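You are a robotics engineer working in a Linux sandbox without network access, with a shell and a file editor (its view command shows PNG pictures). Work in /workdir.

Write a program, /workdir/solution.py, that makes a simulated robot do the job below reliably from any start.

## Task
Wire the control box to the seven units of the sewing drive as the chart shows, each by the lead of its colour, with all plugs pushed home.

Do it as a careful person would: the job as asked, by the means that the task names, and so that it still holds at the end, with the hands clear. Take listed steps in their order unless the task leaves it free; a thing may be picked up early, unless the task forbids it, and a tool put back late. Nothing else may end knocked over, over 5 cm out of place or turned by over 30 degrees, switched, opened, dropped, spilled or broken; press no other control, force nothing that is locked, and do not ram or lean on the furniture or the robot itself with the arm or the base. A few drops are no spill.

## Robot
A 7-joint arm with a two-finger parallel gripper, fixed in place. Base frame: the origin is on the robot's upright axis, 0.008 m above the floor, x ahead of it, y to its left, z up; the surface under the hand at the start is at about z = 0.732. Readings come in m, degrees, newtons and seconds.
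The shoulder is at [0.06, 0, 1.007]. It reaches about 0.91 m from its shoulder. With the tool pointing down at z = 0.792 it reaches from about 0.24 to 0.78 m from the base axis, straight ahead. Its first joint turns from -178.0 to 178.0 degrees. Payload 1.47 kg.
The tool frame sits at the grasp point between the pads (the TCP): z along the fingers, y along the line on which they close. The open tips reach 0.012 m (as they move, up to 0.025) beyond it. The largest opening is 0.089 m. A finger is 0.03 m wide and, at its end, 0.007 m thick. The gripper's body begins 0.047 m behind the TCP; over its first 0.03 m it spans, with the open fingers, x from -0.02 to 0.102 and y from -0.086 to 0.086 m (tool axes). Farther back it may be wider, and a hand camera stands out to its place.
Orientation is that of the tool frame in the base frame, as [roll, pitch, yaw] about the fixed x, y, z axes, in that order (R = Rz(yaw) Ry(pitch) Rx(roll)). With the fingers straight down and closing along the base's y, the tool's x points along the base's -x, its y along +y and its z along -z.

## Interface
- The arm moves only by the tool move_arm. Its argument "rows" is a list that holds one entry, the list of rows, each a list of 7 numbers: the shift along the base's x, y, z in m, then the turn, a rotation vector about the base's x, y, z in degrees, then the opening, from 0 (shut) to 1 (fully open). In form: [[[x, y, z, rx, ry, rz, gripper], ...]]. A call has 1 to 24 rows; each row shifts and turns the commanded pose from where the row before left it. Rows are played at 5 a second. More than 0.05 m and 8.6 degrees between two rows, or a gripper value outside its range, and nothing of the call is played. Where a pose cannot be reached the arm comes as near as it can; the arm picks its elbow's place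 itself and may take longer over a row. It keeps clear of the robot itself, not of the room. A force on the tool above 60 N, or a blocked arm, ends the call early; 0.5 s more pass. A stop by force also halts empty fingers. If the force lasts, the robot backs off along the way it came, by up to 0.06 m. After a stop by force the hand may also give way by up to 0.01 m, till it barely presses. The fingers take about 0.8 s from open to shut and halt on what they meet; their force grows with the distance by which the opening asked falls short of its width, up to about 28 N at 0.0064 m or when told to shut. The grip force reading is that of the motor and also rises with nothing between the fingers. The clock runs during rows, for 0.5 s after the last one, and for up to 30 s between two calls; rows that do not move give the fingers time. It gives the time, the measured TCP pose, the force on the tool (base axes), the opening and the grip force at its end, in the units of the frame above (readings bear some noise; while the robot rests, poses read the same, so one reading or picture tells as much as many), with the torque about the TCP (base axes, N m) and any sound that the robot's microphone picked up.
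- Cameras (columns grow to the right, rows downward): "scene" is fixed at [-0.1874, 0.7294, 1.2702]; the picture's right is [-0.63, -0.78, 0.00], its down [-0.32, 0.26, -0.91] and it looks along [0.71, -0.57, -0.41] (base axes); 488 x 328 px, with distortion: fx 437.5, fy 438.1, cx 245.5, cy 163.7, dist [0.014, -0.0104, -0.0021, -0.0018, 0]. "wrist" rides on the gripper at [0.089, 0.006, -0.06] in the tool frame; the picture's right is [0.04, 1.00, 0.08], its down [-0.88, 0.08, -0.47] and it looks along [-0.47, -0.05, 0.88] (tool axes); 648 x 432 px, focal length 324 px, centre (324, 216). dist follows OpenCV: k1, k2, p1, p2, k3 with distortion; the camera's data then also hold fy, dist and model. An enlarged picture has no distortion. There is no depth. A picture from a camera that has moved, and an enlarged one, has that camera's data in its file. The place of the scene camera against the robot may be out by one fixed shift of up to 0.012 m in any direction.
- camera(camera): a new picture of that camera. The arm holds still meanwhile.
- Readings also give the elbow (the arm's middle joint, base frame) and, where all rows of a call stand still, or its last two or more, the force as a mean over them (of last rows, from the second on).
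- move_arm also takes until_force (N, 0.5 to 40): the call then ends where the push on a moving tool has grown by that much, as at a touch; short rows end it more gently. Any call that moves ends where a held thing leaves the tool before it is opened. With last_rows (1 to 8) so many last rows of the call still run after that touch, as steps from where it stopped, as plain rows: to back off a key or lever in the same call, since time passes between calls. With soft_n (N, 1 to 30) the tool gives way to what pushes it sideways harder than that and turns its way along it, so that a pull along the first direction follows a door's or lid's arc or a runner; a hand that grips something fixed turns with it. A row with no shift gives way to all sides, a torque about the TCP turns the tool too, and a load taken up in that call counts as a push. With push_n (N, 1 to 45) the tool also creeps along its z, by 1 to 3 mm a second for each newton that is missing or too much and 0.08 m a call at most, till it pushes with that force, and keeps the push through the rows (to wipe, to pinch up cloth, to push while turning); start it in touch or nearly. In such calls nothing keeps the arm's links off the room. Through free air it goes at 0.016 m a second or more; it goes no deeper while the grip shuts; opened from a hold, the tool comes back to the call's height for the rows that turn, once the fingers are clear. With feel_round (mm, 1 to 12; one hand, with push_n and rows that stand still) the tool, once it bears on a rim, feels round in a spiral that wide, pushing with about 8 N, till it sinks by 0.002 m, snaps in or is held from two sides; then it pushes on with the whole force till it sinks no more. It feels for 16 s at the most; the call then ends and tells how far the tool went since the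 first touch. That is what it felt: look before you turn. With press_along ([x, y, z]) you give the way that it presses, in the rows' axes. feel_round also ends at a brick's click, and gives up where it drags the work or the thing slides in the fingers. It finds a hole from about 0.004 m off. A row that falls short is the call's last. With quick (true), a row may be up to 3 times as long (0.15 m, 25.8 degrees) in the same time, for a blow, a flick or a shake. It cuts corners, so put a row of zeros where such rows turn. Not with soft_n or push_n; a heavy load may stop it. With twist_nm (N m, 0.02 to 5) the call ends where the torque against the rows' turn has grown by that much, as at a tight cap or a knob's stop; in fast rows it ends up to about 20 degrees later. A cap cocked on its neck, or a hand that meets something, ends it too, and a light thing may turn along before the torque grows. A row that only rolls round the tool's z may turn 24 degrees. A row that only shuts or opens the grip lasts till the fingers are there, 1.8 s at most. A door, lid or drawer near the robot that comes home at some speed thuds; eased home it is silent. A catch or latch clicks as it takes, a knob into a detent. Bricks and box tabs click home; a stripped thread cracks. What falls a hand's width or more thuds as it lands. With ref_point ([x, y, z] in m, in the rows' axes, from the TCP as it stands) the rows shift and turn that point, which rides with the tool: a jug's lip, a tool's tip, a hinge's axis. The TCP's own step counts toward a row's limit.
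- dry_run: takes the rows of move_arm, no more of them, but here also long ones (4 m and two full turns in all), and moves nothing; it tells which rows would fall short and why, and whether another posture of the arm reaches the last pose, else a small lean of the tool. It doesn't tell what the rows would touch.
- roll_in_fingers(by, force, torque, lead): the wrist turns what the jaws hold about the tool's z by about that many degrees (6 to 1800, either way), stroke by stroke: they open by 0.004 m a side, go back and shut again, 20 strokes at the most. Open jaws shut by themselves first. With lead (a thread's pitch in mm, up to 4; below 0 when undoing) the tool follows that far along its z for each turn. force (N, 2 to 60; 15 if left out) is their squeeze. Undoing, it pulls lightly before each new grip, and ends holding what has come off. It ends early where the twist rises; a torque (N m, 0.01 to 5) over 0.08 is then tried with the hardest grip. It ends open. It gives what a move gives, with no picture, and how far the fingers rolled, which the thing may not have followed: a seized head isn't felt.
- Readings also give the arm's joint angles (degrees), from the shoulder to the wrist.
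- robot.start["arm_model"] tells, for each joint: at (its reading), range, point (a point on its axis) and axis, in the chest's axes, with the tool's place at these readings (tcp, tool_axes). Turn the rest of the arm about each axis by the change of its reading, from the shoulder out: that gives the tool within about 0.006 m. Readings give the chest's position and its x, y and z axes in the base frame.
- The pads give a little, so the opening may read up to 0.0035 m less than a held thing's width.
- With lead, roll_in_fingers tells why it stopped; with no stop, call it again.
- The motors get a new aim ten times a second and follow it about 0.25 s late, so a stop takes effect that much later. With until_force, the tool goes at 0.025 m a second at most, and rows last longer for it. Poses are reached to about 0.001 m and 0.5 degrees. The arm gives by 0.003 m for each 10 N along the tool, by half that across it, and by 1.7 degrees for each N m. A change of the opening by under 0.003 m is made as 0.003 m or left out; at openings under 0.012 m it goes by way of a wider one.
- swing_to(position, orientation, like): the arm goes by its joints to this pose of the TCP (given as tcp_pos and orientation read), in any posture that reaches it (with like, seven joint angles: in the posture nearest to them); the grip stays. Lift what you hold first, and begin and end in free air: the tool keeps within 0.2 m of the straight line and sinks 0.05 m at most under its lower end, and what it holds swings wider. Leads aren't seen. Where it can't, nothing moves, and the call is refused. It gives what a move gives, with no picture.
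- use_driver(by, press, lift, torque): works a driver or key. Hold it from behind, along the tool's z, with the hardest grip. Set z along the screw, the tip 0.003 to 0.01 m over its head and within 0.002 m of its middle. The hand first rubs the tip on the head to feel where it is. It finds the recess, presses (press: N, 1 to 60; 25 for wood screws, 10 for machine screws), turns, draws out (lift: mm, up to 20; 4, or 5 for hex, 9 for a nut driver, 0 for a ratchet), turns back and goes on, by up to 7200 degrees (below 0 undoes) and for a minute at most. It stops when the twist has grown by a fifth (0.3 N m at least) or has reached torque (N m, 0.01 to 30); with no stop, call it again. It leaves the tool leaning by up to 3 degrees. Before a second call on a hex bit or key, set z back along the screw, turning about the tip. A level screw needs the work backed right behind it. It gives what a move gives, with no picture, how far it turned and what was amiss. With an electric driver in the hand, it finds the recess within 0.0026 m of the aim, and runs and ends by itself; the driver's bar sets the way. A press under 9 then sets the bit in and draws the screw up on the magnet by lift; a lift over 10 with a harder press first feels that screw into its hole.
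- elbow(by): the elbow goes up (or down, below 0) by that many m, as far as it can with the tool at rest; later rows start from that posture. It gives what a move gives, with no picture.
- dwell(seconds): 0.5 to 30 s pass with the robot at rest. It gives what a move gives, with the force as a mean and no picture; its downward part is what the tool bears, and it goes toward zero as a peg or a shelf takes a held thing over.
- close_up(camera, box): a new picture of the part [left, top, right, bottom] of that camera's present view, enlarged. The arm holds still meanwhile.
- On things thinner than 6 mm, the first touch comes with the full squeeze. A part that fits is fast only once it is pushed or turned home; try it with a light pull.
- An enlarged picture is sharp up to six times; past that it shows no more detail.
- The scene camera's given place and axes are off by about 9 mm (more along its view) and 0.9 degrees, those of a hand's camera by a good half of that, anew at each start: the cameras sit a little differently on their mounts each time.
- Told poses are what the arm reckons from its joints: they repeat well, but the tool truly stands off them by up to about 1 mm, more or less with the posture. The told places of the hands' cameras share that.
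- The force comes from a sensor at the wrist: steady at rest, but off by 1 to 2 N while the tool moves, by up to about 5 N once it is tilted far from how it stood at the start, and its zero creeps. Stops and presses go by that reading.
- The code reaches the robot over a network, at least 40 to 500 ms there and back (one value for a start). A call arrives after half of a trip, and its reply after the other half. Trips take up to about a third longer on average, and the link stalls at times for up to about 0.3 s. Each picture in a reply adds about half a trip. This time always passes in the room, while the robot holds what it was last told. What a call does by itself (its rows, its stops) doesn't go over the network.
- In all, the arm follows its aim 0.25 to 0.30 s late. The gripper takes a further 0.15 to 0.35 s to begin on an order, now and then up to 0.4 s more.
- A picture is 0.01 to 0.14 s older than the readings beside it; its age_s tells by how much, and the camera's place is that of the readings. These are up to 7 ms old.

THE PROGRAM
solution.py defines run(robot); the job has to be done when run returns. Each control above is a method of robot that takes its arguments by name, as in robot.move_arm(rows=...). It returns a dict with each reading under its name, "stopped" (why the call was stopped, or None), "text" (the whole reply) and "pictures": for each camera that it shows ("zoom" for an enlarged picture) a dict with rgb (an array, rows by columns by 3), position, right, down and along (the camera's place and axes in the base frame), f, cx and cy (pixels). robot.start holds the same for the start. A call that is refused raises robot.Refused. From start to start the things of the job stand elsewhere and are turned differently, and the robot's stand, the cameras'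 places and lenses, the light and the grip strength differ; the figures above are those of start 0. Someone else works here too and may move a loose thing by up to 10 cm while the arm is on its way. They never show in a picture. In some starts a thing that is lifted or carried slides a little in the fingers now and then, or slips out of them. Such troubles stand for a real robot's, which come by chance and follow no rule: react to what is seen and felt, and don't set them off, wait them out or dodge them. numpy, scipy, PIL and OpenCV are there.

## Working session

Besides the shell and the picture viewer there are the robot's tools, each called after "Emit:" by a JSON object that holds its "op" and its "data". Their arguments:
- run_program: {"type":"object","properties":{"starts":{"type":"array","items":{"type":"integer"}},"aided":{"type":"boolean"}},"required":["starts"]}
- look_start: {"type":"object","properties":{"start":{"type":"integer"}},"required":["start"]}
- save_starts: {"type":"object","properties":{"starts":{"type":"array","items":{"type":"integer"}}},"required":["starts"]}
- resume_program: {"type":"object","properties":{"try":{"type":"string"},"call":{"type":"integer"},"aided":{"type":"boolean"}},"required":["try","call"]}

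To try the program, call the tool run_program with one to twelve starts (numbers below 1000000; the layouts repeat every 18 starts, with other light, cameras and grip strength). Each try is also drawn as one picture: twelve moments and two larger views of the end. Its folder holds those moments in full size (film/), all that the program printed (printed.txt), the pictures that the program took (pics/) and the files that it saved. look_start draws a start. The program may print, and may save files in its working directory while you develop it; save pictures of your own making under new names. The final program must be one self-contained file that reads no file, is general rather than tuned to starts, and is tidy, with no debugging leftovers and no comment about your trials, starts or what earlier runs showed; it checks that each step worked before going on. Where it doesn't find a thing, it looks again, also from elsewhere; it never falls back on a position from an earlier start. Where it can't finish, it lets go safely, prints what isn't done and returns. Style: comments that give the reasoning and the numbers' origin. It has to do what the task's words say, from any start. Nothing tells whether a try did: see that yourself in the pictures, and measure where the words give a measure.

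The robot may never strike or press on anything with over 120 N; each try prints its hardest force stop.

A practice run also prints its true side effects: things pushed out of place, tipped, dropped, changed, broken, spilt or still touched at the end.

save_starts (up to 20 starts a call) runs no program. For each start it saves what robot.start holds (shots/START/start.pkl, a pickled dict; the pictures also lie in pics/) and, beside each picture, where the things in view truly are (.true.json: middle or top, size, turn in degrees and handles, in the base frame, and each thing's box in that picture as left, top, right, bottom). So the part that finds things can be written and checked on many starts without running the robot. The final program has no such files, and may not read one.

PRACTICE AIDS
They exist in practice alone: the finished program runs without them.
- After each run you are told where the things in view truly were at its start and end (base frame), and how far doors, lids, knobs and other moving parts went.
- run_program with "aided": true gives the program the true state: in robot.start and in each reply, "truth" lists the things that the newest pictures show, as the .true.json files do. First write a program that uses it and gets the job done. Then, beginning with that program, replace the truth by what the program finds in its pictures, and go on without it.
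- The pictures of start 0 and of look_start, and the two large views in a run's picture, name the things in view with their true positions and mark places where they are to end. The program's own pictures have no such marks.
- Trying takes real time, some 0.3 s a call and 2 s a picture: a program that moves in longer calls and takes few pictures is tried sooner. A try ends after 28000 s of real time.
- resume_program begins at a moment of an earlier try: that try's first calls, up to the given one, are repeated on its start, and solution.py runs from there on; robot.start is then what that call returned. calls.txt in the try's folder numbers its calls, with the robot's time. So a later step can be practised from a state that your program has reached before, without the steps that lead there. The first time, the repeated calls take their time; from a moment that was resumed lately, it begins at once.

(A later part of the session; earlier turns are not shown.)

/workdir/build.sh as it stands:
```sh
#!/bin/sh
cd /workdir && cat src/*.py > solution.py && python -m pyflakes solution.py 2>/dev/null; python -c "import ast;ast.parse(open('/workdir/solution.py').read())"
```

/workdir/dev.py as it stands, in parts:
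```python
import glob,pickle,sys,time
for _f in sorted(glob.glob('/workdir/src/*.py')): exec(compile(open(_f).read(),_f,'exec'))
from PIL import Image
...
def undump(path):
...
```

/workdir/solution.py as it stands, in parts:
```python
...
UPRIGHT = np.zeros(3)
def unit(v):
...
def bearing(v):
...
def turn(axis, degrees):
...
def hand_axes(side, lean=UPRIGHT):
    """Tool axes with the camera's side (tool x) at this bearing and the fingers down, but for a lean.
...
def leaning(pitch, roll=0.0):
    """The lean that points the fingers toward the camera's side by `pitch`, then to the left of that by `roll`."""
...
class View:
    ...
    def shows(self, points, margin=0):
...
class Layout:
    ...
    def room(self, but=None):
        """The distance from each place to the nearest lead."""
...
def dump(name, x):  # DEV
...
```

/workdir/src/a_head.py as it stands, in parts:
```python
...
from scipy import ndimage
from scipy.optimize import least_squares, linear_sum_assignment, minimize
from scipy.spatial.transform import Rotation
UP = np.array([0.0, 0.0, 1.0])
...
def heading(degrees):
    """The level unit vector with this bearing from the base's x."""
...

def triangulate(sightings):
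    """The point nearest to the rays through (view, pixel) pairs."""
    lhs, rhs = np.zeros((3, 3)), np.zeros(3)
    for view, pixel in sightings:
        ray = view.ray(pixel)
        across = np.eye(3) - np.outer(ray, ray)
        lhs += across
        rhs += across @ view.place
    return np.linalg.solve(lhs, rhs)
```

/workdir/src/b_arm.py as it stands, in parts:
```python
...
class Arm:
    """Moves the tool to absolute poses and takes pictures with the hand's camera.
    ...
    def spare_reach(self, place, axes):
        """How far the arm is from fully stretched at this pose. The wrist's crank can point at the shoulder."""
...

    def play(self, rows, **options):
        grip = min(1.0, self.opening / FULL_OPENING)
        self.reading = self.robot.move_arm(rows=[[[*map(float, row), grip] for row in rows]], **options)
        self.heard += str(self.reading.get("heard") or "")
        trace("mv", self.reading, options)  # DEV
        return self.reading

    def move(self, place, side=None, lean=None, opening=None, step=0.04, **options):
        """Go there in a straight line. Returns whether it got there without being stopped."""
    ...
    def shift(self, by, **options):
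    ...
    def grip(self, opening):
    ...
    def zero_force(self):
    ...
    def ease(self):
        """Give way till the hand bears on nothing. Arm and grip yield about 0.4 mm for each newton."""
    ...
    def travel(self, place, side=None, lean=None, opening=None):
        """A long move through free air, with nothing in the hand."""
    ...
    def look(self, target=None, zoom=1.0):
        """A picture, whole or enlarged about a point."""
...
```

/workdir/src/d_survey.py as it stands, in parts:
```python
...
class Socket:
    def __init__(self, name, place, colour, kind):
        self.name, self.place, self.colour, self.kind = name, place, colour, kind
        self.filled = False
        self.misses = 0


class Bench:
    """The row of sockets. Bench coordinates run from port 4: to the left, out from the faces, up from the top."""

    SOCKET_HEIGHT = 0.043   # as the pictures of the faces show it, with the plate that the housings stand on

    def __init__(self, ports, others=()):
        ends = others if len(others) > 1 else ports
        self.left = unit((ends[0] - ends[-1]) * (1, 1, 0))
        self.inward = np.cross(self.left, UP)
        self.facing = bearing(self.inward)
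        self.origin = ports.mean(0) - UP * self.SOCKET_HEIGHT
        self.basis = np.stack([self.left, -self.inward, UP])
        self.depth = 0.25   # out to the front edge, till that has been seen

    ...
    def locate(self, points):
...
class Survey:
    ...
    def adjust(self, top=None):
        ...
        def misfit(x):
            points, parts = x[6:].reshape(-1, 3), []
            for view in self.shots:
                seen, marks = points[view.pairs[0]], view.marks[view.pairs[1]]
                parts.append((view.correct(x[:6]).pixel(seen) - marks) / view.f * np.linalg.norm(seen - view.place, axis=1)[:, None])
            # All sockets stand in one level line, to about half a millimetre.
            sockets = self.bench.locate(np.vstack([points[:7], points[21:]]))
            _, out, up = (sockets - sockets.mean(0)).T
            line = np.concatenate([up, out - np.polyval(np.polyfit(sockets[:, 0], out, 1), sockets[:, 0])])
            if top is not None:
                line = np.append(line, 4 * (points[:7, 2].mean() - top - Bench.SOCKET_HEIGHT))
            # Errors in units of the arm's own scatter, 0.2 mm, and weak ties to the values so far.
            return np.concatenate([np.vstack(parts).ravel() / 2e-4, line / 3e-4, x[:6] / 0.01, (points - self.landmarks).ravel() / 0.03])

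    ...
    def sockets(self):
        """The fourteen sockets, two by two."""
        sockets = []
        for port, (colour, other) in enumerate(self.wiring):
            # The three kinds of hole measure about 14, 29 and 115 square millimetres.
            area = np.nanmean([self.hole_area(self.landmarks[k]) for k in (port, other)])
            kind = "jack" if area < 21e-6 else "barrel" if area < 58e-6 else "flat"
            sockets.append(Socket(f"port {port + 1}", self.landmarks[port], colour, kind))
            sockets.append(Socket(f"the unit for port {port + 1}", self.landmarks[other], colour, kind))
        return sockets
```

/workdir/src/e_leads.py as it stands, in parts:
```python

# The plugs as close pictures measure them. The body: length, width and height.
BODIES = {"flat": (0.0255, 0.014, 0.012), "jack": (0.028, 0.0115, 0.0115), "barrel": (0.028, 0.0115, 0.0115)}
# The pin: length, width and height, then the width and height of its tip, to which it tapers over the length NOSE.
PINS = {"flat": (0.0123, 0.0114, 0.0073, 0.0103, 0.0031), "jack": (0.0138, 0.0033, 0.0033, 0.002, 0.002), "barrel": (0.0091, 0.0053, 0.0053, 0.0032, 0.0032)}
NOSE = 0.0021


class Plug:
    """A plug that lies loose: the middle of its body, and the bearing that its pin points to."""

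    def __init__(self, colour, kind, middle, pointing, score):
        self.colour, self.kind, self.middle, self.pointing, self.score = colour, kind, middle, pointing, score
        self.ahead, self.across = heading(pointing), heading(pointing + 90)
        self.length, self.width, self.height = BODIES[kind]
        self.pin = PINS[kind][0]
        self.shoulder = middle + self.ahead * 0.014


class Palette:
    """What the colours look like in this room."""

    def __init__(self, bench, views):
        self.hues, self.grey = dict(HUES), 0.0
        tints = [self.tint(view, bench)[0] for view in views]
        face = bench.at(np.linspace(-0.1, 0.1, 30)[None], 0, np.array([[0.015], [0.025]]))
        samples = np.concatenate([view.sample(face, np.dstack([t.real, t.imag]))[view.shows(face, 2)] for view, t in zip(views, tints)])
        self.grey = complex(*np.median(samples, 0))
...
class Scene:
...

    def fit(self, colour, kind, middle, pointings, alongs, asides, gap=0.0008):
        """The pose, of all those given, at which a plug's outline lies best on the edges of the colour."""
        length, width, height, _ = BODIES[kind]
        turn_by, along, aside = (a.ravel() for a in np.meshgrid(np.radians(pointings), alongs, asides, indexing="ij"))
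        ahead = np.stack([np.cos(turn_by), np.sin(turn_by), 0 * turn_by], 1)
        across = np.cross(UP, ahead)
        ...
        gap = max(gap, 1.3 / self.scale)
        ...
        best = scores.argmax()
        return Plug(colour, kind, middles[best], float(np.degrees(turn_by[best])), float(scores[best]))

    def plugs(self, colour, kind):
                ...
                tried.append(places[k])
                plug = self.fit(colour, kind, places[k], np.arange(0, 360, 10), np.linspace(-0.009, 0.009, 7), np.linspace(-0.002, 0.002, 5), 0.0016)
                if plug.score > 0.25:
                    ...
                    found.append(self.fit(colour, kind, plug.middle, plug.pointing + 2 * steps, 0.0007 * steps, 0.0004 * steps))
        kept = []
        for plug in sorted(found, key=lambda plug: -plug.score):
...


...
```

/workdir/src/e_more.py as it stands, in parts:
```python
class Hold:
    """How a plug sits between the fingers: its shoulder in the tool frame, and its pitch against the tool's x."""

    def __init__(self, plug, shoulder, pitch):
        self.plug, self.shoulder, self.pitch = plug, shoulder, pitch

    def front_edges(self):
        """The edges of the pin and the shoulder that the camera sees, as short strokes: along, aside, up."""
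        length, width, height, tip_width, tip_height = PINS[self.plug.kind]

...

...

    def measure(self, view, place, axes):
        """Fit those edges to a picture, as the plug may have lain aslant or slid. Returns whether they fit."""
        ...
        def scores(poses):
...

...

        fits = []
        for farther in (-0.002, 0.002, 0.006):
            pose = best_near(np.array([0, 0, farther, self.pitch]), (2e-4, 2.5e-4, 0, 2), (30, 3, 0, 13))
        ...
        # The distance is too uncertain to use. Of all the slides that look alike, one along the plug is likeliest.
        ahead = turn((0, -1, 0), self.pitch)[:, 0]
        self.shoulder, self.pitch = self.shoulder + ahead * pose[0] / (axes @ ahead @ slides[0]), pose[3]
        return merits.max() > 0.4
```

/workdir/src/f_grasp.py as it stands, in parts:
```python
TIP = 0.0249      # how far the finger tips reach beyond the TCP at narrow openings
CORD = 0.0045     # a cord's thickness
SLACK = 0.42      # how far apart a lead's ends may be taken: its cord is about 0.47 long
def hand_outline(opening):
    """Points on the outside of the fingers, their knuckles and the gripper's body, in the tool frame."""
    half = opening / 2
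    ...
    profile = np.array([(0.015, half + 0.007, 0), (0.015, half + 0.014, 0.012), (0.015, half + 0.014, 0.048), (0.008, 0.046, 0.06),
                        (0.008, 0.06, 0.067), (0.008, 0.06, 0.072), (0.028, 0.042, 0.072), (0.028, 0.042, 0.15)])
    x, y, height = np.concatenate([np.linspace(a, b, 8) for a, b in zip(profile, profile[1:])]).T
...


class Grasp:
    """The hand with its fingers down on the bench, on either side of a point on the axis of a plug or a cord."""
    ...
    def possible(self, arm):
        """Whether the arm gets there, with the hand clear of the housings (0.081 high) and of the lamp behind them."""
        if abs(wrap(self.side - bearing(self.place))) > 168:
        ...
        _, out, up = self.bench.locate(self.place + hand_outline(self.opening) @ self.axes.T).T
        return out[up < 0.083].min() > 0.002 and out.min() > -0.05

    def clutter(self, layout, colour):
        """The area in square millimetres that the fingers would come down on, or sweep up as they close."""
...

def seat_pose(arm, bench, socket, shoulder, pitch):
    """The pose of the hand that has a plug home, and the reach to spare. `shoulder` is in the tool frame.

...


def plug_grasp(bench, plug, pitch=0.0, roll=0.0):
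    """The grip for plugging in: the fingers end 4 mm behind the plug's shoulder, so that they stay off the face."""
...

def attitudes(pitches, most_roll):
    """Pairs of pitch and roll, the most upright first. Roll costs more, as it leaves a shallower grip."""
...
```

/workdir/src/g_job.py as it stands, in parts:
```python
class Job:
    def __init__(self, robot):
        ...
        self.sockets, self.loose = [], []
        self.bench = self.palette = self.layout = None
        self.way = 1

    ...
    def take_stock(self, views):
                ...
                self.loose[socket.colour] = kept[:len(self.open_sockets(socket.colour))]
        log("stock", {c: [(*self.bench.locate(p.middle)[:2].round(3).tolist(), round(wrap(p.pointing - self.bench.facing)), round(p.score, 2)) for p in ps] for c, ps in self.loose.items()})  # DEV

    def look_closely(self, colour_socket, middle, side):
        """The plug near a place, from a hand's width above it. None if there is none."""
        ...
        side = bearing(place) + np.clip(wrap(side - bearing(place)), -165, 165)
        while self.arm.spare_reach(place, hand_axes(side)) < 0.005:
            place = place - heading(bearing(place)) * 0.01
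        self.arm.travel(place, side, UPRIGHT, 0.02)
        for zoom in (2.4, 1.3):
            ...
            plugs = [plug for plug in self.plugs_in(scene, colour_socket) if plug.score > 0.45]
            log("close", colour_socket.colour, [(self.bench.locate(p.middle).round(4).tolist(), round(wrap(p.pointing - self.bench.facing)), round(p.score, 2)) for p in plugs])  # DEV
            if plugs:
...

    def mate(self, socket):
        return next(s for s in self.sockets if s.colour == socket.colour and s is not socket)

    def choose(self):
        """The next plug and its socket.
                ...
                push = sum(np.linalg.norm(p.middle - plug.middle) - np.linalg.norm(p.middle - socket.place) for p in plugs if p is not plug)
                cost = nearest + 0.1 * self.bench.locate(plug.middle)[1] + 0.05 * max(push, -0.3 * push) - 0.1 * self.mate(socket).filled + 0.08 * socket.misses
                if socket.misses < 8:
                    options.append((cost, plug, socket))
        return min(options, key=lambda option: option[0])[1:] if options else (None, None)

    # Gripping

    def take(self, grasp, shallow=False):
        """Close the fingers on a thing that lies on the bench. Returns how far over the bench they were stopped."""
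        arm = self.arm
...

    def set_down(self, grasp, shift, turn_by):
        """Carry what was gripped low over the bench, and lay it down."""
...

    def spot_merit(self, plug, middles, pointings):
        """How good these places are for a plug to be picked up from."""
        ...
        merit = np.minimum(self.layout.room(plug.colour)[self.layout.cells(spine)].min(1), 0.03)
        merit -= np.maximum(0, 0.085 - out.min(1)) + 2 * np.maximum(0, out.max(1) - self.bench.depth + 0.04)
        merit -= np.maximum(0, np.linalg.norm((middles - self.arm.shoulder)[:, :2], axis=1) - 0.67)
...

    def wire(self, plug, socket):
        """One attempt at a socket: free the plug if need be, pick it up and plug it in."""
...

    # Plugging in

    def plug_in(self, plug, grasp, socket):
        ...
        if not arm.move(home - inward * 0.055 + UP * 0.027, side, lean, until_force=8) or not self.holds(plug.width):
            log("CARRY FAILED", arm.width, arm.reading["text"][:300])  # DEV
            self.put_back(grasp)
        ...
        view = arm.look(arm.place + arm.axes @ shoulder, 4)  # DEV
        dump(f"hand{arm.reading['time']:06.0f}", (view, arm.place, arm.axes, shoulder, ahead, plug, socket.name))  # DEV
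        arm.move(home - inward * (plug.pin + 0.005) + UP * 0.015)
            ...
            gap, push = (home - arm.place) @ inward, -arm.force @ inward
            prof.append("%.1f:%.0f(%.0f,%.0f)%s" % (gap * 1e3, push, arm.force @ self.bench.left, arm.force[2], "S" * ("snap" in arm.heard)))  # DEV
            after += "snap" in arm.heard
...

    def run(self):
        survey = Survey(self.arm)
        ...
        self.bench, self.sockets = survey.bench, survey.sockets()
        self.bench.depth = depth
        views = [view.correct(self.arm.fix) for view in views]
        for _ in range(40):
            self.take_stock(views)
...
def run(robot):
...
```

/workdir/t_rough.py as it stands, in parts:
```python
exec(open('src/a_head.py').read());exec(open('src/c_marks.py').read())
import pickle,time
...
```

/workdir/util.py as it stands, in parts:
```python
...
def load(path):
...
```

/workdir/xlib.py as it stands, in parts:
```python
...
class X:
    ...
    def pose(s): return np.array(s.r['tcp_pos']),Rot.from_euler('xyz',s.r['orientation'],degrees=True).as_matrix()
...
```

```bash
cd /workdir && cp -r src src_v1 && python3 - <<'E'
import re
def sub(f,*pairs):
    s=open('/workdir/src/'+f).read()
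    for a,b in pairs:
        assert s.count(a)==1,(f,a,s.count(a))
        s=s.replace(a,b)
    open('/workdir/src/'+f,'w').write(s)
open('/workdir/ed.py','w').write('''def sub(f,*pairs):
    s=open('/workdir/src/'+f).read()
    for a,b in pairs:
        assert s.count(a)==1,(f,a,s.count(a))
        s=s.replace(a,b)
    open('/workdir/src/'+f,'w').write(s)
def cut(f,a,b,new):
    """replace from the start of a up to the start of b (b None: to the end)"""
    s=open('/workdir/src/'+f).read()
    assert s.count(a)==1,(f,a,s.count(a))
    i=s.index(a);j=len(s) if b is None else s.index(b,i+1)
    open('/workdir/src/'+f,'w').write(s[:i]+new+s[j:])
''')
from ed import *
cut('a_head.py','\n\ndef triangulate',None,'')
sub('a_head.py',(', minimize',''))
sub('d_survey.py',('''    SOCKET_HEIGHT = 0.043   # as the pictures of the faces show it, with the plate that the housings stand on

''',''),
('''        self.origin = ports.mean(0) - UP * self.SOCKET_HEIGHT
''','''        # Housings and plugs vary in size together. Their measures are given for ports 34.4 mm apart.
        self.size = float(np.clip(np.linalg.norm(ports[0] - ports[-1]) / (6 * 0.0344), 0.93, 1.07))
        self.socket_height = 0.0435 * self.size
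        self.origin = ports.mean(0) - UP * self.socket_height
'''),
('top - Bench.SOCKET_HEIGHT','top - self.bench.socket_height'))
cut('e_leads.py','# The plugs as close','class Palette','''# The plugs as close pictures measure them. The body: length, width and height.
BODIES = {"flat": (0.0255, 0.0142, 0.0115), "jack": (0.028, 0.0114, 0.0114), "barrel": (0.028, 0.0114, 0.0114)}
# The pin: length, width and height, then the width and height of its tip, to which it tapers over the length NOSE.
PINS = {"flat": (0.0124, 0.0115, 0.0076, 0.0103, 0.0031), "jack": (0.0134, 0.0033, 0.0033, 0.002, 0.002), "barrel": (0.0091, 0.0052, 0.0052, 0.0031, 0.0031)}
NOSE = 0.0021


class Plug:
    """A plug that lies loose: the middle of its body, and the bearing that its pin points to."""

    def __init__(self, colour, kind, size, on_edge=False):
        self.colour, self.kind, self.size, self.on_edge = colour, kind, size, on_edge
        self.length, self.width, self.height = size * np.array(BODIES[kind])
        if on_edge:   # a flat plug on its narrow side
            self.width, self.height = self.height, self.width
        self.pin = size * PINS[kind][0]

    def at(self, middle, pointing, score=0.0):
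        plug = Plug(self.colour, self.kind, self.size, self.on_edge)
        plug.middle, plug.pointing, plug.score = middle, pointing, score
        plug.ahead, plug.across = heading(pointing), heading(pointing + 90)
        plug.shoulder = middle + plug.ahead * 0.014 * self.size
        return plug


''')
sub('e_leads.py',('''    def fit(self, colour, kind, middle, pointings, alongs, asides, gap=0.0008):
        """The pose, of all those given, at which a plug's outline lies best on the edges of the colour."""
        length, width, height, _ = BODIES[kind]
        turn_by, along, aside = (a.ravel() for a in np.meshgrid(np.radians(pointings), alongs, asides, indexing="ij"))
''','''    def fit(self, plug, turns, alongs, asides, gap=0.0008):
        """The plug, turned and shifted by those of the given amounts that lay its outline best on the edges of its colour."""
        colour, kind, middle, length, width, height = plug.colour, plug.kind, plug.middle, plug.length, plug.width, plug.height
        turn_by, along, aside = (a.ravel() for a in np.meshgrid(np.radians(plug.pointing + np.array(turns)), alongs, asides, indexing="ij"))
'''),
('return Plug(colour, kind, middles[best], float(np.degrees(turn_by[best])), float(scores[best]))','return plug.at(middles[best], float(np.degrees(turn_by[best])), float(scores[best]))'))
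cut('e_leads.py','                plug = self.fit(colour, kind, places[k]','        kept = []','''                for on_edge in (False, True) if kind == "flat" else (False,):
                    plug = Plug(colour, kind, self.bench.size, on_edge).at(places[k], 0.0)
                    plug = self.fit(plug, np.arange(0, 360, 10), np.linspace(-0.009, 0.009, 7), np.linspace(-0.002, 0.002, 5), 0.0016)
                    if plug.score > 0.25:
                        steps = np.linspace(-1, 1, 5)
                        plug = self.fit(plug, np.concatenate([6 * steps, 180 + 6 * steps]), np.linspace(-0.007, 0.007, 15), 0.001 * steps, 0.001)
                        found.append(self.fit(plug, 2 * steps, 0.0007 * steps, 0.0004 * steps))
''')
sub('e_more.py',('= PINS[self.plug.kind]','= self.plug.size * np.array(PINS[self.plug.kind])'),('(-0.002, 0.002, 0.006)','(-0.002, 0.001)'))
E
grep -n 'minimize\|triangulate\|ndimage' src/*.py | head; cat > t21.py <<'E'
exec(open('dev.py').read())
from multiprocessing import Pool
out=[]
def log(*a): out.append(a)
SZ={0:34.82,4:35.11,6:33.49,11:33.46,12:33.37,13:34.4}
def one(f):
    v,p,A,sh,ah,plug,name=undump(f)[:7]
    plug=Plug(plug.colour,plug.kind,SZ[int(f[14:].split('/')[0])]/34.4)
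    h=Hold(plug,sh,np.degrees(np.arctan2(ah[2],ah[0])));t=time.time();h.measure(v,p,A)
    a=out[-1]
    return plug.kind,f[14:-4].replace('hand00',''),a[1],a[2],a[3],a[4],time.time()-t
cv2.setNumThreads(1)
R=Pool(2).map(one,sorted(glob.glob('runs/019_start*/hand*.pkl')))
print(R[0][-1])
for kind in PINS:
    X=np.array([[r[3][2],r[4],r[5]] for r in R if r[0]==kind])
    print(kind,np.percentile(X,[10,25,50,75,90],axis=0).T)
E
python3 t21.py
```

```text
src/a_head.py:3:from scipy import ndimage
src/c_marks.py:24:            row, column = ndimage.center_of_mass(cover)
src/c_marks.py:99:        words = ndimage.find_objects(ndimage.label(ndimage.binary_dilation((text > 0.4).sum(0) > 1, iterations=7))[0])
0.3788027763366699
flat [[-0.5    -0.375   1.      1.      1.5   ]
 [ 1.5     1.625   2.      2.5     5.8   ]
 [ 0.6397  0.6806  0.7296  0.7621  0.7726]]
jack [[ 0.3     0.75    1.5     2.      2.5   ]
 [-2.     -1.5    -1.5    -1.5    -1.5   ]
 [ 0.653   0.6874  0.6996  0.7101  0.7241]]
barrel [[-0.5     1.      1.5     2.5     3.    ]
 [-3.     -2.5    -2.5    -2.      2.5   ]
 [ 0.5988  0.6405  0.6791  0.6903  0.7068]]
```

```bash
cd /workdir && python3 - <<'E'
from ed import *
sub('e_leads.py',('"flat": (0.0124, 0.0115, 0.0076, 0.0103, 0.0031), "jack": (0.0134, 0.0033, 0.0033, 0.002, 0.002), "barrel": (0.0091,','"flat": (0.0126, 0.0114, 0.0072, 0.0103, 0.003), "jack": (0.0131, 0.0033, 0.0033, 0.002, 0.002), "barrel": (0.0087,'))
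E
python3 t21.py
```

```text
0.36182498931884766
flat [[-1.      0.      0.5     0.5     1.    ]
 [-0.      0.      0.5     0.875   2.35  ]
 [ 0.6596  0.7148  0.7454  0.7658  0.7792]]
jack [[-0.7    -0.5     0.5     1.      1.2   ]
 [-1.     -0.5    -0.5    -0.5    -0.3   ]
 [ 0.6676  0.6949  0.7061  0.7201  0.7295]]
barrel [[-1.75   -1.      0.      0.5     1.    ]
 [-1.     -0.5    -0.5     0.      4.25  ]
 [ 0.6217  0.6642  0.6923  0.7088  0.7267]]
```

```bash
cd /workdir && python3 - <<'E'
from ed import *
sub('e_more.py',('''    """How a plug sits between the fingers: its shoulder in the tool frame, and its pitch against the tool's x."""

    def __init__(self, plug, shoulder, pitch):
        self.plug, self.shoulder, self.pitch = plug, shoulder, pitch
''','''    """How a plug sits between the fingers: its shoulder in the tool frame, and the hand's lean when the plug is level."""

    def __init__(self, plug, shoulder, pitch, roll=0.0):
        self.plug, self.shoulder, self.pitch, self.roll = plug, shoulder, pitch, roll

    @classmethod
    def from_bench(cls, plug, grasp, place):
        """After a grasp with the TCP at this place. The fingers push the plug into their middle."""
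        shoulder = np.array([*plug.shoulder[:2], grasp.bench.origin[2] + plug.height / 2]) - place
        closing = grasp.axes[:, 1]
        return cls(plug, grasp.axes.T @ (shoulder - plug.across * (shoulder @ closing) / (plug.across @ closing)), grasp.pitch)

    @classmethod
    def by_corner(cls, plug, behind, below, pitch, roll):
        """With the front corner of the finger tips that far behind the shoulder and below the plug's axis."""
        return cls(plug, CORNER + turn((0, -1, 0), pitch) @ (behind, 0, -below), pitch, roll)

    @property
    def ahead(self):
        return turn((0, -1, 0), self.pitch)[:, 0]

    @property
    def overhang(self):
        """How far the shoulder is ahead of the fingers."""
        return (self.shoulder - CORNER) @ self.ahead

    def seat(self, arm, bench, socket):
        """The hand's place and roll with the plug home, or None if that is out of reach. A round plug may be rolled."""
        for more in (0,) if self.plug.kind == "flat" else range(0, 31, 5):
            roll = self.roll + more * socket.outward
            axes = hand_axes(bench.facing, leaning(self.pitch, roll))
            if arm.spare_reach(socket.place - axes @ self.shoulder, axes) > 0.012:
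                return socket.place - axes @ self.shoulder, roll
        return None
'''),
('''        ahead = turn((0, -1, 0), self.pitch)[:, 0]
        self.shoulder, self.pitch = self.shoulder + ahead * pose[0] / (axes @ ahead @ slides[0]), pose[3]
        return merits.max() > 0.4''','''        self.shoulder, self.pitch = self.shoulder + self.ahead * pose[0] / (axes @ self.ahead @ slides[0]), pose[3]
        return merits.max() > 0.42'''),
('def seat(self, arm, bench, socket):','def seat(self, arm, bench, socket, spare=0.012):'),('axes) > 0.012:','axes) > spare:'))
cut('f_grasp.py','def seat_pose','def attitudes','''def plug_grasp(bench, plug, pitch, roll=0.0):
    """The grip for plugging in: the fingers end 5.5 mm behind the plug's shoulder, so that they stay off the face."""
    return Grasp(bench, plug.shoulder - plug.ahead * (0.0055 + 0.015 * np.cos(np.radians(pitch))), plug.pointing, plug.width, pitch, roll)


def pitch_for(arm, bench, socket):
    """The least pitch of a grip on the bench with which the arm reaches the socket. None if there is none."""
    plug = Plug(socket.colour, socket.kind, bench.size).at(bench.at(0, 0.2, 0.006), 0.0)
    for pitch in range(LEAST_PITCH, 38, 3):
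        grasp = plug_grasp(bench, plug, pitch)
        if Hold.from_bench(plug, grasp, grasp.place).seat(arm, bench, socket, 0.016):
            return pitch
    return None


''')
sub('f_grasp.py',('''CORD = 0.0045 ''','''CORNER = np.array([0.015, 0.0, TIP])   # their corner on the camera's side
LEAST_PITCH = 7   # while plugging in, the camera is over the housing: this lifts it clear of the lamp's neck
CORD = 0.0045 '''),
('(0.028, 0.042, 0.072), (0.028, 0.042, 0.15)])','(0.028, 0.042, 0.072), (0.028, 0.042, 0.15), (0.05, 0.05, 0.2), (0.05, 0.05, 0.3)])'),
("the gripper's body, in the tool","the gripper's body up to the wrist, in the tool"),
('out.min() > -0.05','out[up < 0.2].min() > -0.05 and out.min() > -0.15'),
('and of the lamp behind them."""','and of the lamp and the chart behind them."""'))
sub('d_survey.py',('''    def __init__(self, name, place, colour, kind):
        self.name, self.place, self.colour, self.kind = name, place, colour, kind
        self.filled = False
        self.misses = 0
''','''    def __init__(self, name, place, colour, kind, outward):
        self.name, self.place, self.colour, self.kind = name, place, colour, kind
        self.outward = outward   # 1 to the left of the arm's shoulder, -1 to its right
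        self.mate, self.filled = None, False
        self.misses = self.rolls = 0
'''),
('''            sockets.append(Socket(f"port {port + 1}", self.landmarks[port], colour, kind))
            sockets.append(Socket(f"the unit for port {port + 1}", self.landmarks[other], colour, kind))
''','''            for name, place in ((f"port {port + 1}", self.landmarks[port]), (f"the unit for port {port + 1}", self.landmarks[other])):
                sockets.append(Socket(name, place, colour, kind, np.sign((place - self.arm.shoulder) @ self.bench.left)))
            sockets[-1].mate, sockets[-2].mate = sockets[-2:]
'''))
E
mv src/e_more.py src/f_hold.py
cat > src/g_hand.py <<'E'


class Hand:
    """The handwork: picking up, laying down and plugging in."""

    def __init__(self, arm, bench):
        self.arm, self.bench = arm, bench

    def take(self, grasp, shallow=False):
        """Close the fingers on a thing that lies on the bench. Returns how far over the bench they were stopped."""
        arm = self.arm
        arm.move(grasp.place - grasp.way_in * 0.045 + UP * 0.03, grasp.side, grasp.lean, grasp.opening)
        arm.move(grasp.place - grasp.way_in * 0.045)
        arm.move(grasp.place - grasp.way_in * 0.025)
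        arm.zero_force()
        # A shallow grip stays just over the cords.
        arm.move(grasp.place + grasp.way_in * (-0.005 if shallow else 0.004), until_force=3)
        arm.engaged = True
        height = (arm.place - grasp.place)[2]
        if abs(grasp.roll) > 10 and not shallow:
            # The lower finger comes off the bench as it closes, so the hand can follow it down.
            arm.grip(grasp.width + 0.002)
            arm.shift(grasp.way_in * 0.004, until_force=3)
        if arm.reading["stopped"]:
            arm.ease()
            arm.shift(UP * 0.0004)
        arm.grip(0.0)
        log("take", grasp.pitch, grasp.roll, shallow, "height", height, "width", arm.width, "wanted", grasp.width)  # DEV
        return height

    def holds(self, width):
        return abs(self.arm.width - width) < 0.0014

    def let_go(self, opening, away=UP, height=0.135):
        """Open and rise. A loop of cord that hangs on a finger slides off once the hand is high over its sockets."""
        arm = self.arm
        arm.grip(opening)
        arm.engaged = False
        free = arm.shift(away * 0.03, until_force=5)
        for _ in range(8):
            if not free:
                log("SNAG", arm.force)  # DEV
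                left, out, up = self.bench.locate(arm.aim + unit(arm.force * (1, 1, 0) + self.bench.inward) * 0.035)
                arm.move(self.bench.at(left, max(out, 0.08), up), until_force=8)
                height = 0.28
            place = np.array([*arm.aim[:2], self.bench.origin[2] + height])
            free = arm.move(arm.within_reach(place, arm.aim_axes), until_force=5)
            if free:
                break

    def set_down(self, grasp, shift, turn_by):
        """Carry what was gripped low over the bench and lay it down: half way back, if something holds it fast."""
        arm = self.arm
        start, side = arm.aim, arm.side
        end = grasp.point + shift + turn(UP, turn_by) @ (start - grasp.point)
        arm.shift(-grasp.way_in * 0.022, until_force=8)
        free = arm.move(end + UP * 0.022, side + turn_by, until_force=8)
        if not free:
            log("HELD FAST")  # DEV
            end = np.array([*(arm.aim + start)[:2] / 2, end[2]])
            arm.move(end + UP * 0.022, (side + arm.side) / 2, until_force=8)
        arm.move(end + UP * 0.001, until_force=3)
        self.let_go(grasp.opening + 0.004, height=0.135 if free else 0.28)

    def roll_over(self, last):
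        """Roll what is held about its own axis into the attitude of another grasp, and let it tip off the fingers."""
        arm = self.arm
        arm.shift(UP * 0.02, until_force=8)
        arm.move(last.place + UP * 0.02, last.side, last.lean)
        arm.zero_force()
        arm.move(last.place + UP * 0.001, until_force=3)
        self.let_go(last.opening, -last.way_in)

    def put_back(self, hold):
        """Lay the plug down, well away from the faces."""
        arm = self.arm
        left, out, _ = self.bench.locate(arm.aim)
        arm.ease()
        if arm.width > 0.002:
            lean = leaning(np.clip(hold.pitch, 0, 35), hold.roll)
            low = arm.within_reach(self.bench.at(left, max(out, 0.12), TIP - 0.002), hand_axes(arm.side, lean))
            arm.move(low + UP * 0.055, lean=lean, until_force=8)
            arm.move(np.array([*arm.aim[:2], low[2]]), until_force=3)
            arm.shift(UP * 0.002)
        self.let_go(0.025)

    def press(self, home, force, least_gap, yielding=True):
        """Push toward `home` in small steps. Returns whether the plug stood the force before the gap had closed so far.

        The arm sags sideways as it pushes, which would cock the plug in the fingers. So each step also gives
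        way to the force from the side; or, not yielding, it brings the hand back on to its line.
        """
        arm, inward = self.arm, self.bench.inward
        line, stalled, snapped = arm.place, 0, "snap" in arm.heard
        prof = []  # DEV
        for _ in range(45):
            aside = arm.force * 0.0003 if yielding else (line - arm.place) * 0.7
            arm.shift(inward * min(0.0015, (force + arm.force @ inward) * 0.0004) + aside - inward * (aside @ inward))
            push = -arm.force @ inward
            prof.append("%.1f:%.0f(%.0f,%.0f)%s" % ((home - arm.place) @ inward * 1e3, push, arm.force @ self.bench.left, arm.force[2], "S" * ("snap" in arm.heard)))  # DEV
            if "snap" in arm.heard and not snapped:   # the catch takes a millimetre or two short of the stop
                force, snapped = min(force, push + 8), True
            stalled = stalled + 1 if push > force - 2 else 0
            if stalled >= (1 if snapped else 3) or (home - arm.place) @ inward < least_gap:
                break
        log("profile", *prof, ((arm.place - home) @ self.bench.basis.T * 1e3).round(1))  # DEV
        return stalled > 0

    def offer(self, hold, socket, look=True):
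        """Bring the plug to the socket and start its pin in the hole. Returns the hand's place for having it home, or None."""
        arm, inward, pin, width = self.arm, self.bench.inward, hold.plug.pin, self.arm.width
        home, roll = hold.seat(arm, self.bench, socket) or hold.seat(arm, self.bench, socket, -1.0)
        log("plug in", socket.name, socket.colour, hold.shoulder, hold.pitch, roll)  # DEV
        arm.engaged = False
        if not arm.move(home - inward * 0.055 + UP * 0.027, self.bench.facing, leaning(hold.pitch, roll), until_force=8) or not self.holds(width):
            log("CARRY FAILED", arm.width, arm.reading["text"][:300])  # DEV
            return None
        if look:
            view = arm.look(arm.place + arm.axes @ hold.shoulder, 4)
            dump(f"hand{arm.reading['time']:06.0f}", (view, arm.place, arm.axes, hold.shoulder, hold.ahead, hold.plug, socket.name))  # DEV
            if not hold.measure(view, arm.place, arm.axes) or hold.pitch < -1:
                return None
            hold.pitch = max(hold.pitch, LEAST_PITCH - 3)   # the hole forgives a few degrees
            seat = hold.seat(arm, self.bench, socket) or hold.seat(arm, self.bench, socket, 0.004)
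            if seat is None:
                return None
            home, roll = seat
        start = home - inward * (pin + 0.003)
        arm.move(start + UP * 0.015, lean=leaning(hold.pitch, roll))
        arm.move(start - inward * 0.001)
        arm.move(start)
        arm.zero_force()
        arm.engaged, arm.heard = True, ""
        # The pin's tapered nose finds the hole from 1.4 mm off. If it lands on the face instead, try round about.
        for left, up in ((0, 0), (0, 1), (0, -1), (1, 0), (-1, 0), (0, 2), (0, -2), (1, 1), (-1, 1), (1, -1), (-1, -1), (0, 3), (0, -3)):
            if left or up:
                arm.shift(-inward * 0.008)
                arm.move(start + 0.0018 * (left * self.bench.left + up * UP))
            if not self.press(home, 6, pin - 0.0025):
                return home if self.holds(width) else None
        return None

    def regrip(self, hold, new, opening):
        """Change the grip on a plug whose pin is far enough in to bear it."""
        arm = self.arm
        arm.ease()
        shoulder = arm.place + arm.axes @ hold.shoulder
        lean = leaning(new.pitch, new.roll)
        arm.grip(opening)
        arm.move(shoulder - hand_axes(self.bench.facing, lean) @ new.shoulder, self.bench.facing, lean, step=0.008)
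        arm.grip(0.0)
        log("regrip", arm.width, arm.force)  # DEV
        return new

    def lean_at(self, hold, station, socket):
        """Get a leaning grip on a flat plug, for a socket that is otherwise out of reach.

        The bench leaves the fingers no room for that, so the plug is stuck half way into the lead's other
        socket and taken anew across its corners, which lie about 35 degrees from level.
        """
        home = self.offer(hold, station)
        if home is None:
            return None
        self.press(home, 7, 0.005)
        hold = self.regrip(hold, Hold.by_corner(hold.plug, 0.005, 0, 22, 33 * socket.outward), 0.023)
        self.arm.shift(-self.bench.inward * 0.04, step=0.003)
        self.arm.shift(UP * 0.03 - self.bench.inward * 0.02)
        return hold if self.arm.width > hold.plug.width else None

    def plug_in(self, plug, grasp, socket):
        """Put the plug that has just been gripped into the socket. Returns whether it snapped home."""
        arm, inward = self.arm, self.bench.inward
        hold = Hold.from_bench(plug, grasp, arm.place)
        arm.shift(-grasp.way_in * 0.06 - inward * max(0.0, 0.06 - self.bench.locate(arm.aim)[1]) * 0.5, until_force=8)
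        ready = pitch_for(arm, self.bench, socket) is not None
        if not ready:
            leaning_hold = self.lean_at(hold, socket.mate, socket)
            hold, ready = leaning_hold or hold, leaning_hold is not None
        home = self.offer(hold, socket) if ready else None
        if home is not None:
            firm = self.press(home, 36, max(-0.003, 0.0015 - hold.overhang))
            if not (firm and "snap" in arm.heard):
                # The plug slides in the fingers, or they are at the face: shut them behind its body and push on that.
                log("REAR PUSH")  # DEV
                roll = np.degrees(np.arcsin(-arm.aim_axes[2, 1]))
                arm.ease()
                hold.shoulder = hold.shoulder + hold.ahead * min(0.0, (home - arm.place) @ inward - 0.008)
                hold = self.regrip(hold, Hold.by_corner(plug, 0.028 * plug.size, 0.002, hold.pitch, roll), arm.width + 0.004)
                self.press(socket.place - arm.aim_axes @ hold.shoulder, 20 if "snap" in arm.heard else 46, -0.004, yielding=False)
            log("RESULT", socket.name, socket.colour, "snap" in arm.heard)  # DEV
            arm.ease()
            if "snap" in arm.heard:
                self.let_go(max(arm.width, plug.width) + 0.007, unit(UP - arm.axes[:, 2]) if abs(arm.axes[2, 1]) < 0.1 else -arm.axes[:, 2])
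                return True
        if self.bench.locate(arm.aim)[1] < 0.07:
            arm.shift(-inward * 0.03, step=0.005)
        self.put_back(hold)
        return False
E
python3 - <<'E'
from ed import *
import os
os.rename('/workdir/src/g_job.py','/workdir/src/h_job.py')
f='h_job.py'
cut(f,'    # Gripping','    def spot_merit','    # Making room\n\n')
cut(f,'    # Plugging in','    def run(self):','')
cut(f,'    def mate(self','    def choose','')
cut(f,'    def wire(self','    def run(self):','''    def turn_over(self, plug, socket):
        """Roll a flat plug from its narrow side on to a wide one. Returns where it lies, or None if there is no room.

        The fingers take it cocked one way and lay it down leaning the other way, as far as their knuckles allow.
        If the twist in the cord rolls it back, the next try goes the other way round.
        """
        for back, way in ((0, 1), (180, -1)):
            first, last = (Grasp(self.bench, plug.middle, plug.pointing + back, 0.016, 0, roll * way * (-1) ** socket.rolls) for roll in (28, -46))
            if first.possible(self.arm) and last.possible(self.arm) and first.clutter(self.layout, plug.colour) < 30:
                socket.rolls += 1
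                self.hand.take(first)
                if self.arm.width > 0.009:
                    self.hand.roll_over(last)
                else:
                    self.hand.let_go(first.opening, -first.way_in)
                return plug.middle, plug.pointing
        return None

    def wire(self, plug, socket):
        """One attempt at a socket: free the plug if need be, pick it up and plug it in."""
        least = pitch_for(self.arm, self.bench, socket) or pitch_for(self.arm, self.bench, socket.mate) or LEAST_PITCH
        middle, pointing, fumbled = plug.middle, plug.pointing, False
        for attempt in range(5):
            plug = self.look_closely(socket, middle, pointing)
            if plug is None:
                return
            options = (plug_grasp(self.bench, plug, pitch, roll) for pitch, roll in attitudes({least, max(least, 17)}, 0 if plug.kind == "flat" else 16))
            grasp = next((g for g in options if g.possible(self.arm)), None)
            covered = self.covered(plug)
            log("plan", least, plug.on_edge, grasp and (grasp.pitch, grasp.roll, grasp.clutter(self.layout, plug.colour)), covered)  # DEV
            if grasp and not plug.on_edge and not fumbled and max(grasp.clutter(self.layout, plug.colour), covered) < 12 + 10 * attempt:
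                if self.hand.take(grasp) < 0.0025 and self.hand.holds(plug.width):
                    socket.filled = self.hand.plug_in(plug, grasp, socket)
                    return
                self.hand.let_go(grasp.opening, -grasp.way_in)
                middle, pointing, fumbled = plug.middle, plug.pointing, True
                continue
            ways = [self.move_by_body, self.move_by_cord][::-1 if covered >= 12 or (attempt + socket.misses) % 2 else 1]
            moved = plug.on_edge and self.turn_over(plug, socket) or ways[0](plug, socket) or ways[1](plug, socket)
            if moved is None:
                return
            (middle, pointing), fumbled = moved, False

''')
s=open('/workdir/src/'+f).read()
for n in ('take','let_go','set_down'): s=s.replace(f'self.{n}(',f'self.hand.{n}(')
s=s.replace('self.mate(socket)','socket.mate')
open('/workdir/src/'+f,'w').write(s)
sub(f,('''        while self.arm.spare_reach(place, hand_axes(side)) < 0.005:
            place = place - heading(bearing(place)) * 0.01
        self.arm.travel(place, side, UPRIGHT, 0.02)''','''        self.arm.travel(self.arm.within_reach(place, hand_axes(side)), side, UPRIGHT, 0.02)'''),
('self.bench = self.palette = self.layout = None\n        self.way = 1','self.bench = self.hand = self.palette = self.layout = None'),
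('        self.bench.depth = depth\n','        self.bench.depth = depth\n        self.hand = Hand(self.arm, self.bench)\n'),
('0.085 - out.min(1)','(0.17 if plug.on_edge else 0.085) - out.min(1)'),
('''                if socket.misses < 8:
''','''                # A socket that is only reached by way of its mate goes first of all, while there is room beside that.
                cost += (pitch_for(self.arm, self.bench, socket.mate) is None) - (pitch_for(self.arm, self.bench, socket) is None) if len(sockets) == 2 else 0
                if socket.misses < 8:
'''),
('round(p.score, 2)) for p in plugs])  # DEV','round(p.score, 2), "E" * p.on_edge) for p in plugs])  # DEV'),
('''        log("stock",''','''        log("seated", [(s.colour[0], round(max([sc.fit(Plug(s.colour, s.kind, self.bench.size).at(s.place - self.bench.inward * 0.014, self.bench.facing), (-3, 0, 3), np.linspace(-0.002, 0.002, 5), np.linspace(-0.002, 0.002, 5)).score for sc in scenes if sc.view.shows(s.place, 5)], default=-1), 2)) for s in self.sockets if s.filled])  # DEV
        log("stock",'''))
sub('b_arm.py',('''    def play(self''','''    def within_reach(self, place, axes):
        """The place, drawn toward the base as far as need be."""
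        while self.spare_reach(place, axes) < 0.005:
            place = place - heading(bearing(place)) * 0.005
        return place

    def play(self'''))
E
./build.sh; python3 -m pyflakes solution.py 2>&1 | head; python3 -c "import solution"; grep -n "def travel" -A10 solution.py | head -5
```

```text
python3.13: No module named pyflakes
235:    def travel(self, place, side=None, lean=None, opening=None):
236-        """A long move through free air, with nothing in the hand."""
237-        for _ in range(2):
238-            arrived = self.move(place, side, lean, opening)
239-            self.relax()
```

```bash
cd /workdir && python3 - <<'E'
from ed import *
f='g_hand.py'
sub(f,('def regrip(self, hold, new, opening):','def regrip(self, hold, new, opening, closing=0.0):'),
('''        arm.grip(0.0)
        log("regrip"''','''        arm.grip(closing)
        log("regrip"'''),
('firm = self.press(home, 36, max(-0.003, 0.0015 - hold.overhang))','firm = self.press(home, 8 if socket.name in ("port 3", "port 6", "the unit for port 7") else 36, max(-0.003, 0.0015 - hold.overhang))'),
('''    def plug_in(self''','''    def push_from_behind(self, hold, socket):
        """For a plug that slides in the fingers before it is home: close them behind its body and push on that."""
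        arm, plug = self.arm, hold.plug
        log("REAR PUSH")  # DEV
        arm.ease()
        # How far it has slid is not known, so take it to be hardly in, and feel forward for the body.
        gap = (socket.place - arm.place - arm.axes @ hold.shoulder) @ self.bench.inward
        hold.shoulder = hold.shoulder + hold.ahead * min(0.0, gap - plug.pin + 0.001)
        behind = Hold.by_corner(plug, 0.028 * plug.size, 0.002, hold.pitch, -np.degrees(np.arcsin(arm.aim_axes[2, 1])))
        self.regrip(hold, behind, arm.width + 0.004, 0.008)
        home = socket.place - arm.aim_axes @ behind.shoulder
        self.press(home, 5, -0.004, yielding=False)
        arm.grip(0.0)
        self.press(home, 20 if "snap" in arm.heard else 46, -0.005, yielding=False)

    def plug_in(self'''))
cut(f,'                # The plug slides in the fingers, or','            log("RESULT"','                self.push_from_behind(hold, socket)\n')
E
./build.sh; python3 - <<'E'
exec(open('/workdir/dev.py').read())
A=hand_axes(30,leaning(20,33));print(-np.degrees(np.arcsin(A[2,1])))
p=Plug('blue','flat',1.).at(np.zeros(3),0)
h=Hold.by_corner(p,.005,.002,20,0);A=hand_axes(0,leaning(20));print(A@h.ahead,A@(h.shoulder-CORNER),h.overhang)
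class R: pass
for k in range(18):
    r=R();r.start=pickle.load(open(f'/workdir/shots/{k}/start.pkl','rb'));arm=Arm(r)
    shots,charts,L,b=undump(f'/workdir/data/{k}/survey.pkl');b=Bench(L[:7],L[21:])
    print(k,[pitch_for(arm,b,Socket('',L[i],'blue',kind,np.sign((L[i]-arm.shoulder)@b.left))) for i,kind in ((21,'flat'),(22,'jack'),(0,'flat'),(26,'barrel'),(27,'flat'))],end='; ')
E
```

```text
33.0
[1. 0. 0.] [0.005 0.    0.002] 0.005000000000000001
0 [7, 7, 7, 7, 7]; 1 [None, 7, 7, 7, 7]; 2 [7, 7, 7, 7, 7]; 3 [19, 7, 7, 7, 7]; 4 [7, 7, 7, 7, 7]; 5 [13, 7, 7, 7, 7]; 6 [7, 7, 7, 7, 10]; 7 [19, 7, 7, 7, 7]; 8 [16, 7, 7, 7, 7]; 9 [7, 7, 7, 7, 7]; 10 [10, 7, 7, 7, 7]; 11 [19, 7, 7, 7, 7]; 12 [34, 7, 7, 7, 7]; 13 [28, 7, 7, 7, 7]; 14 [7, 7, 7, 7, 7]; 15 [7, 7, 7, 7, 7]; 16 [7, 7, 7, 7, 7]; 17 [7, 7, 7, 7, 7]; 
```

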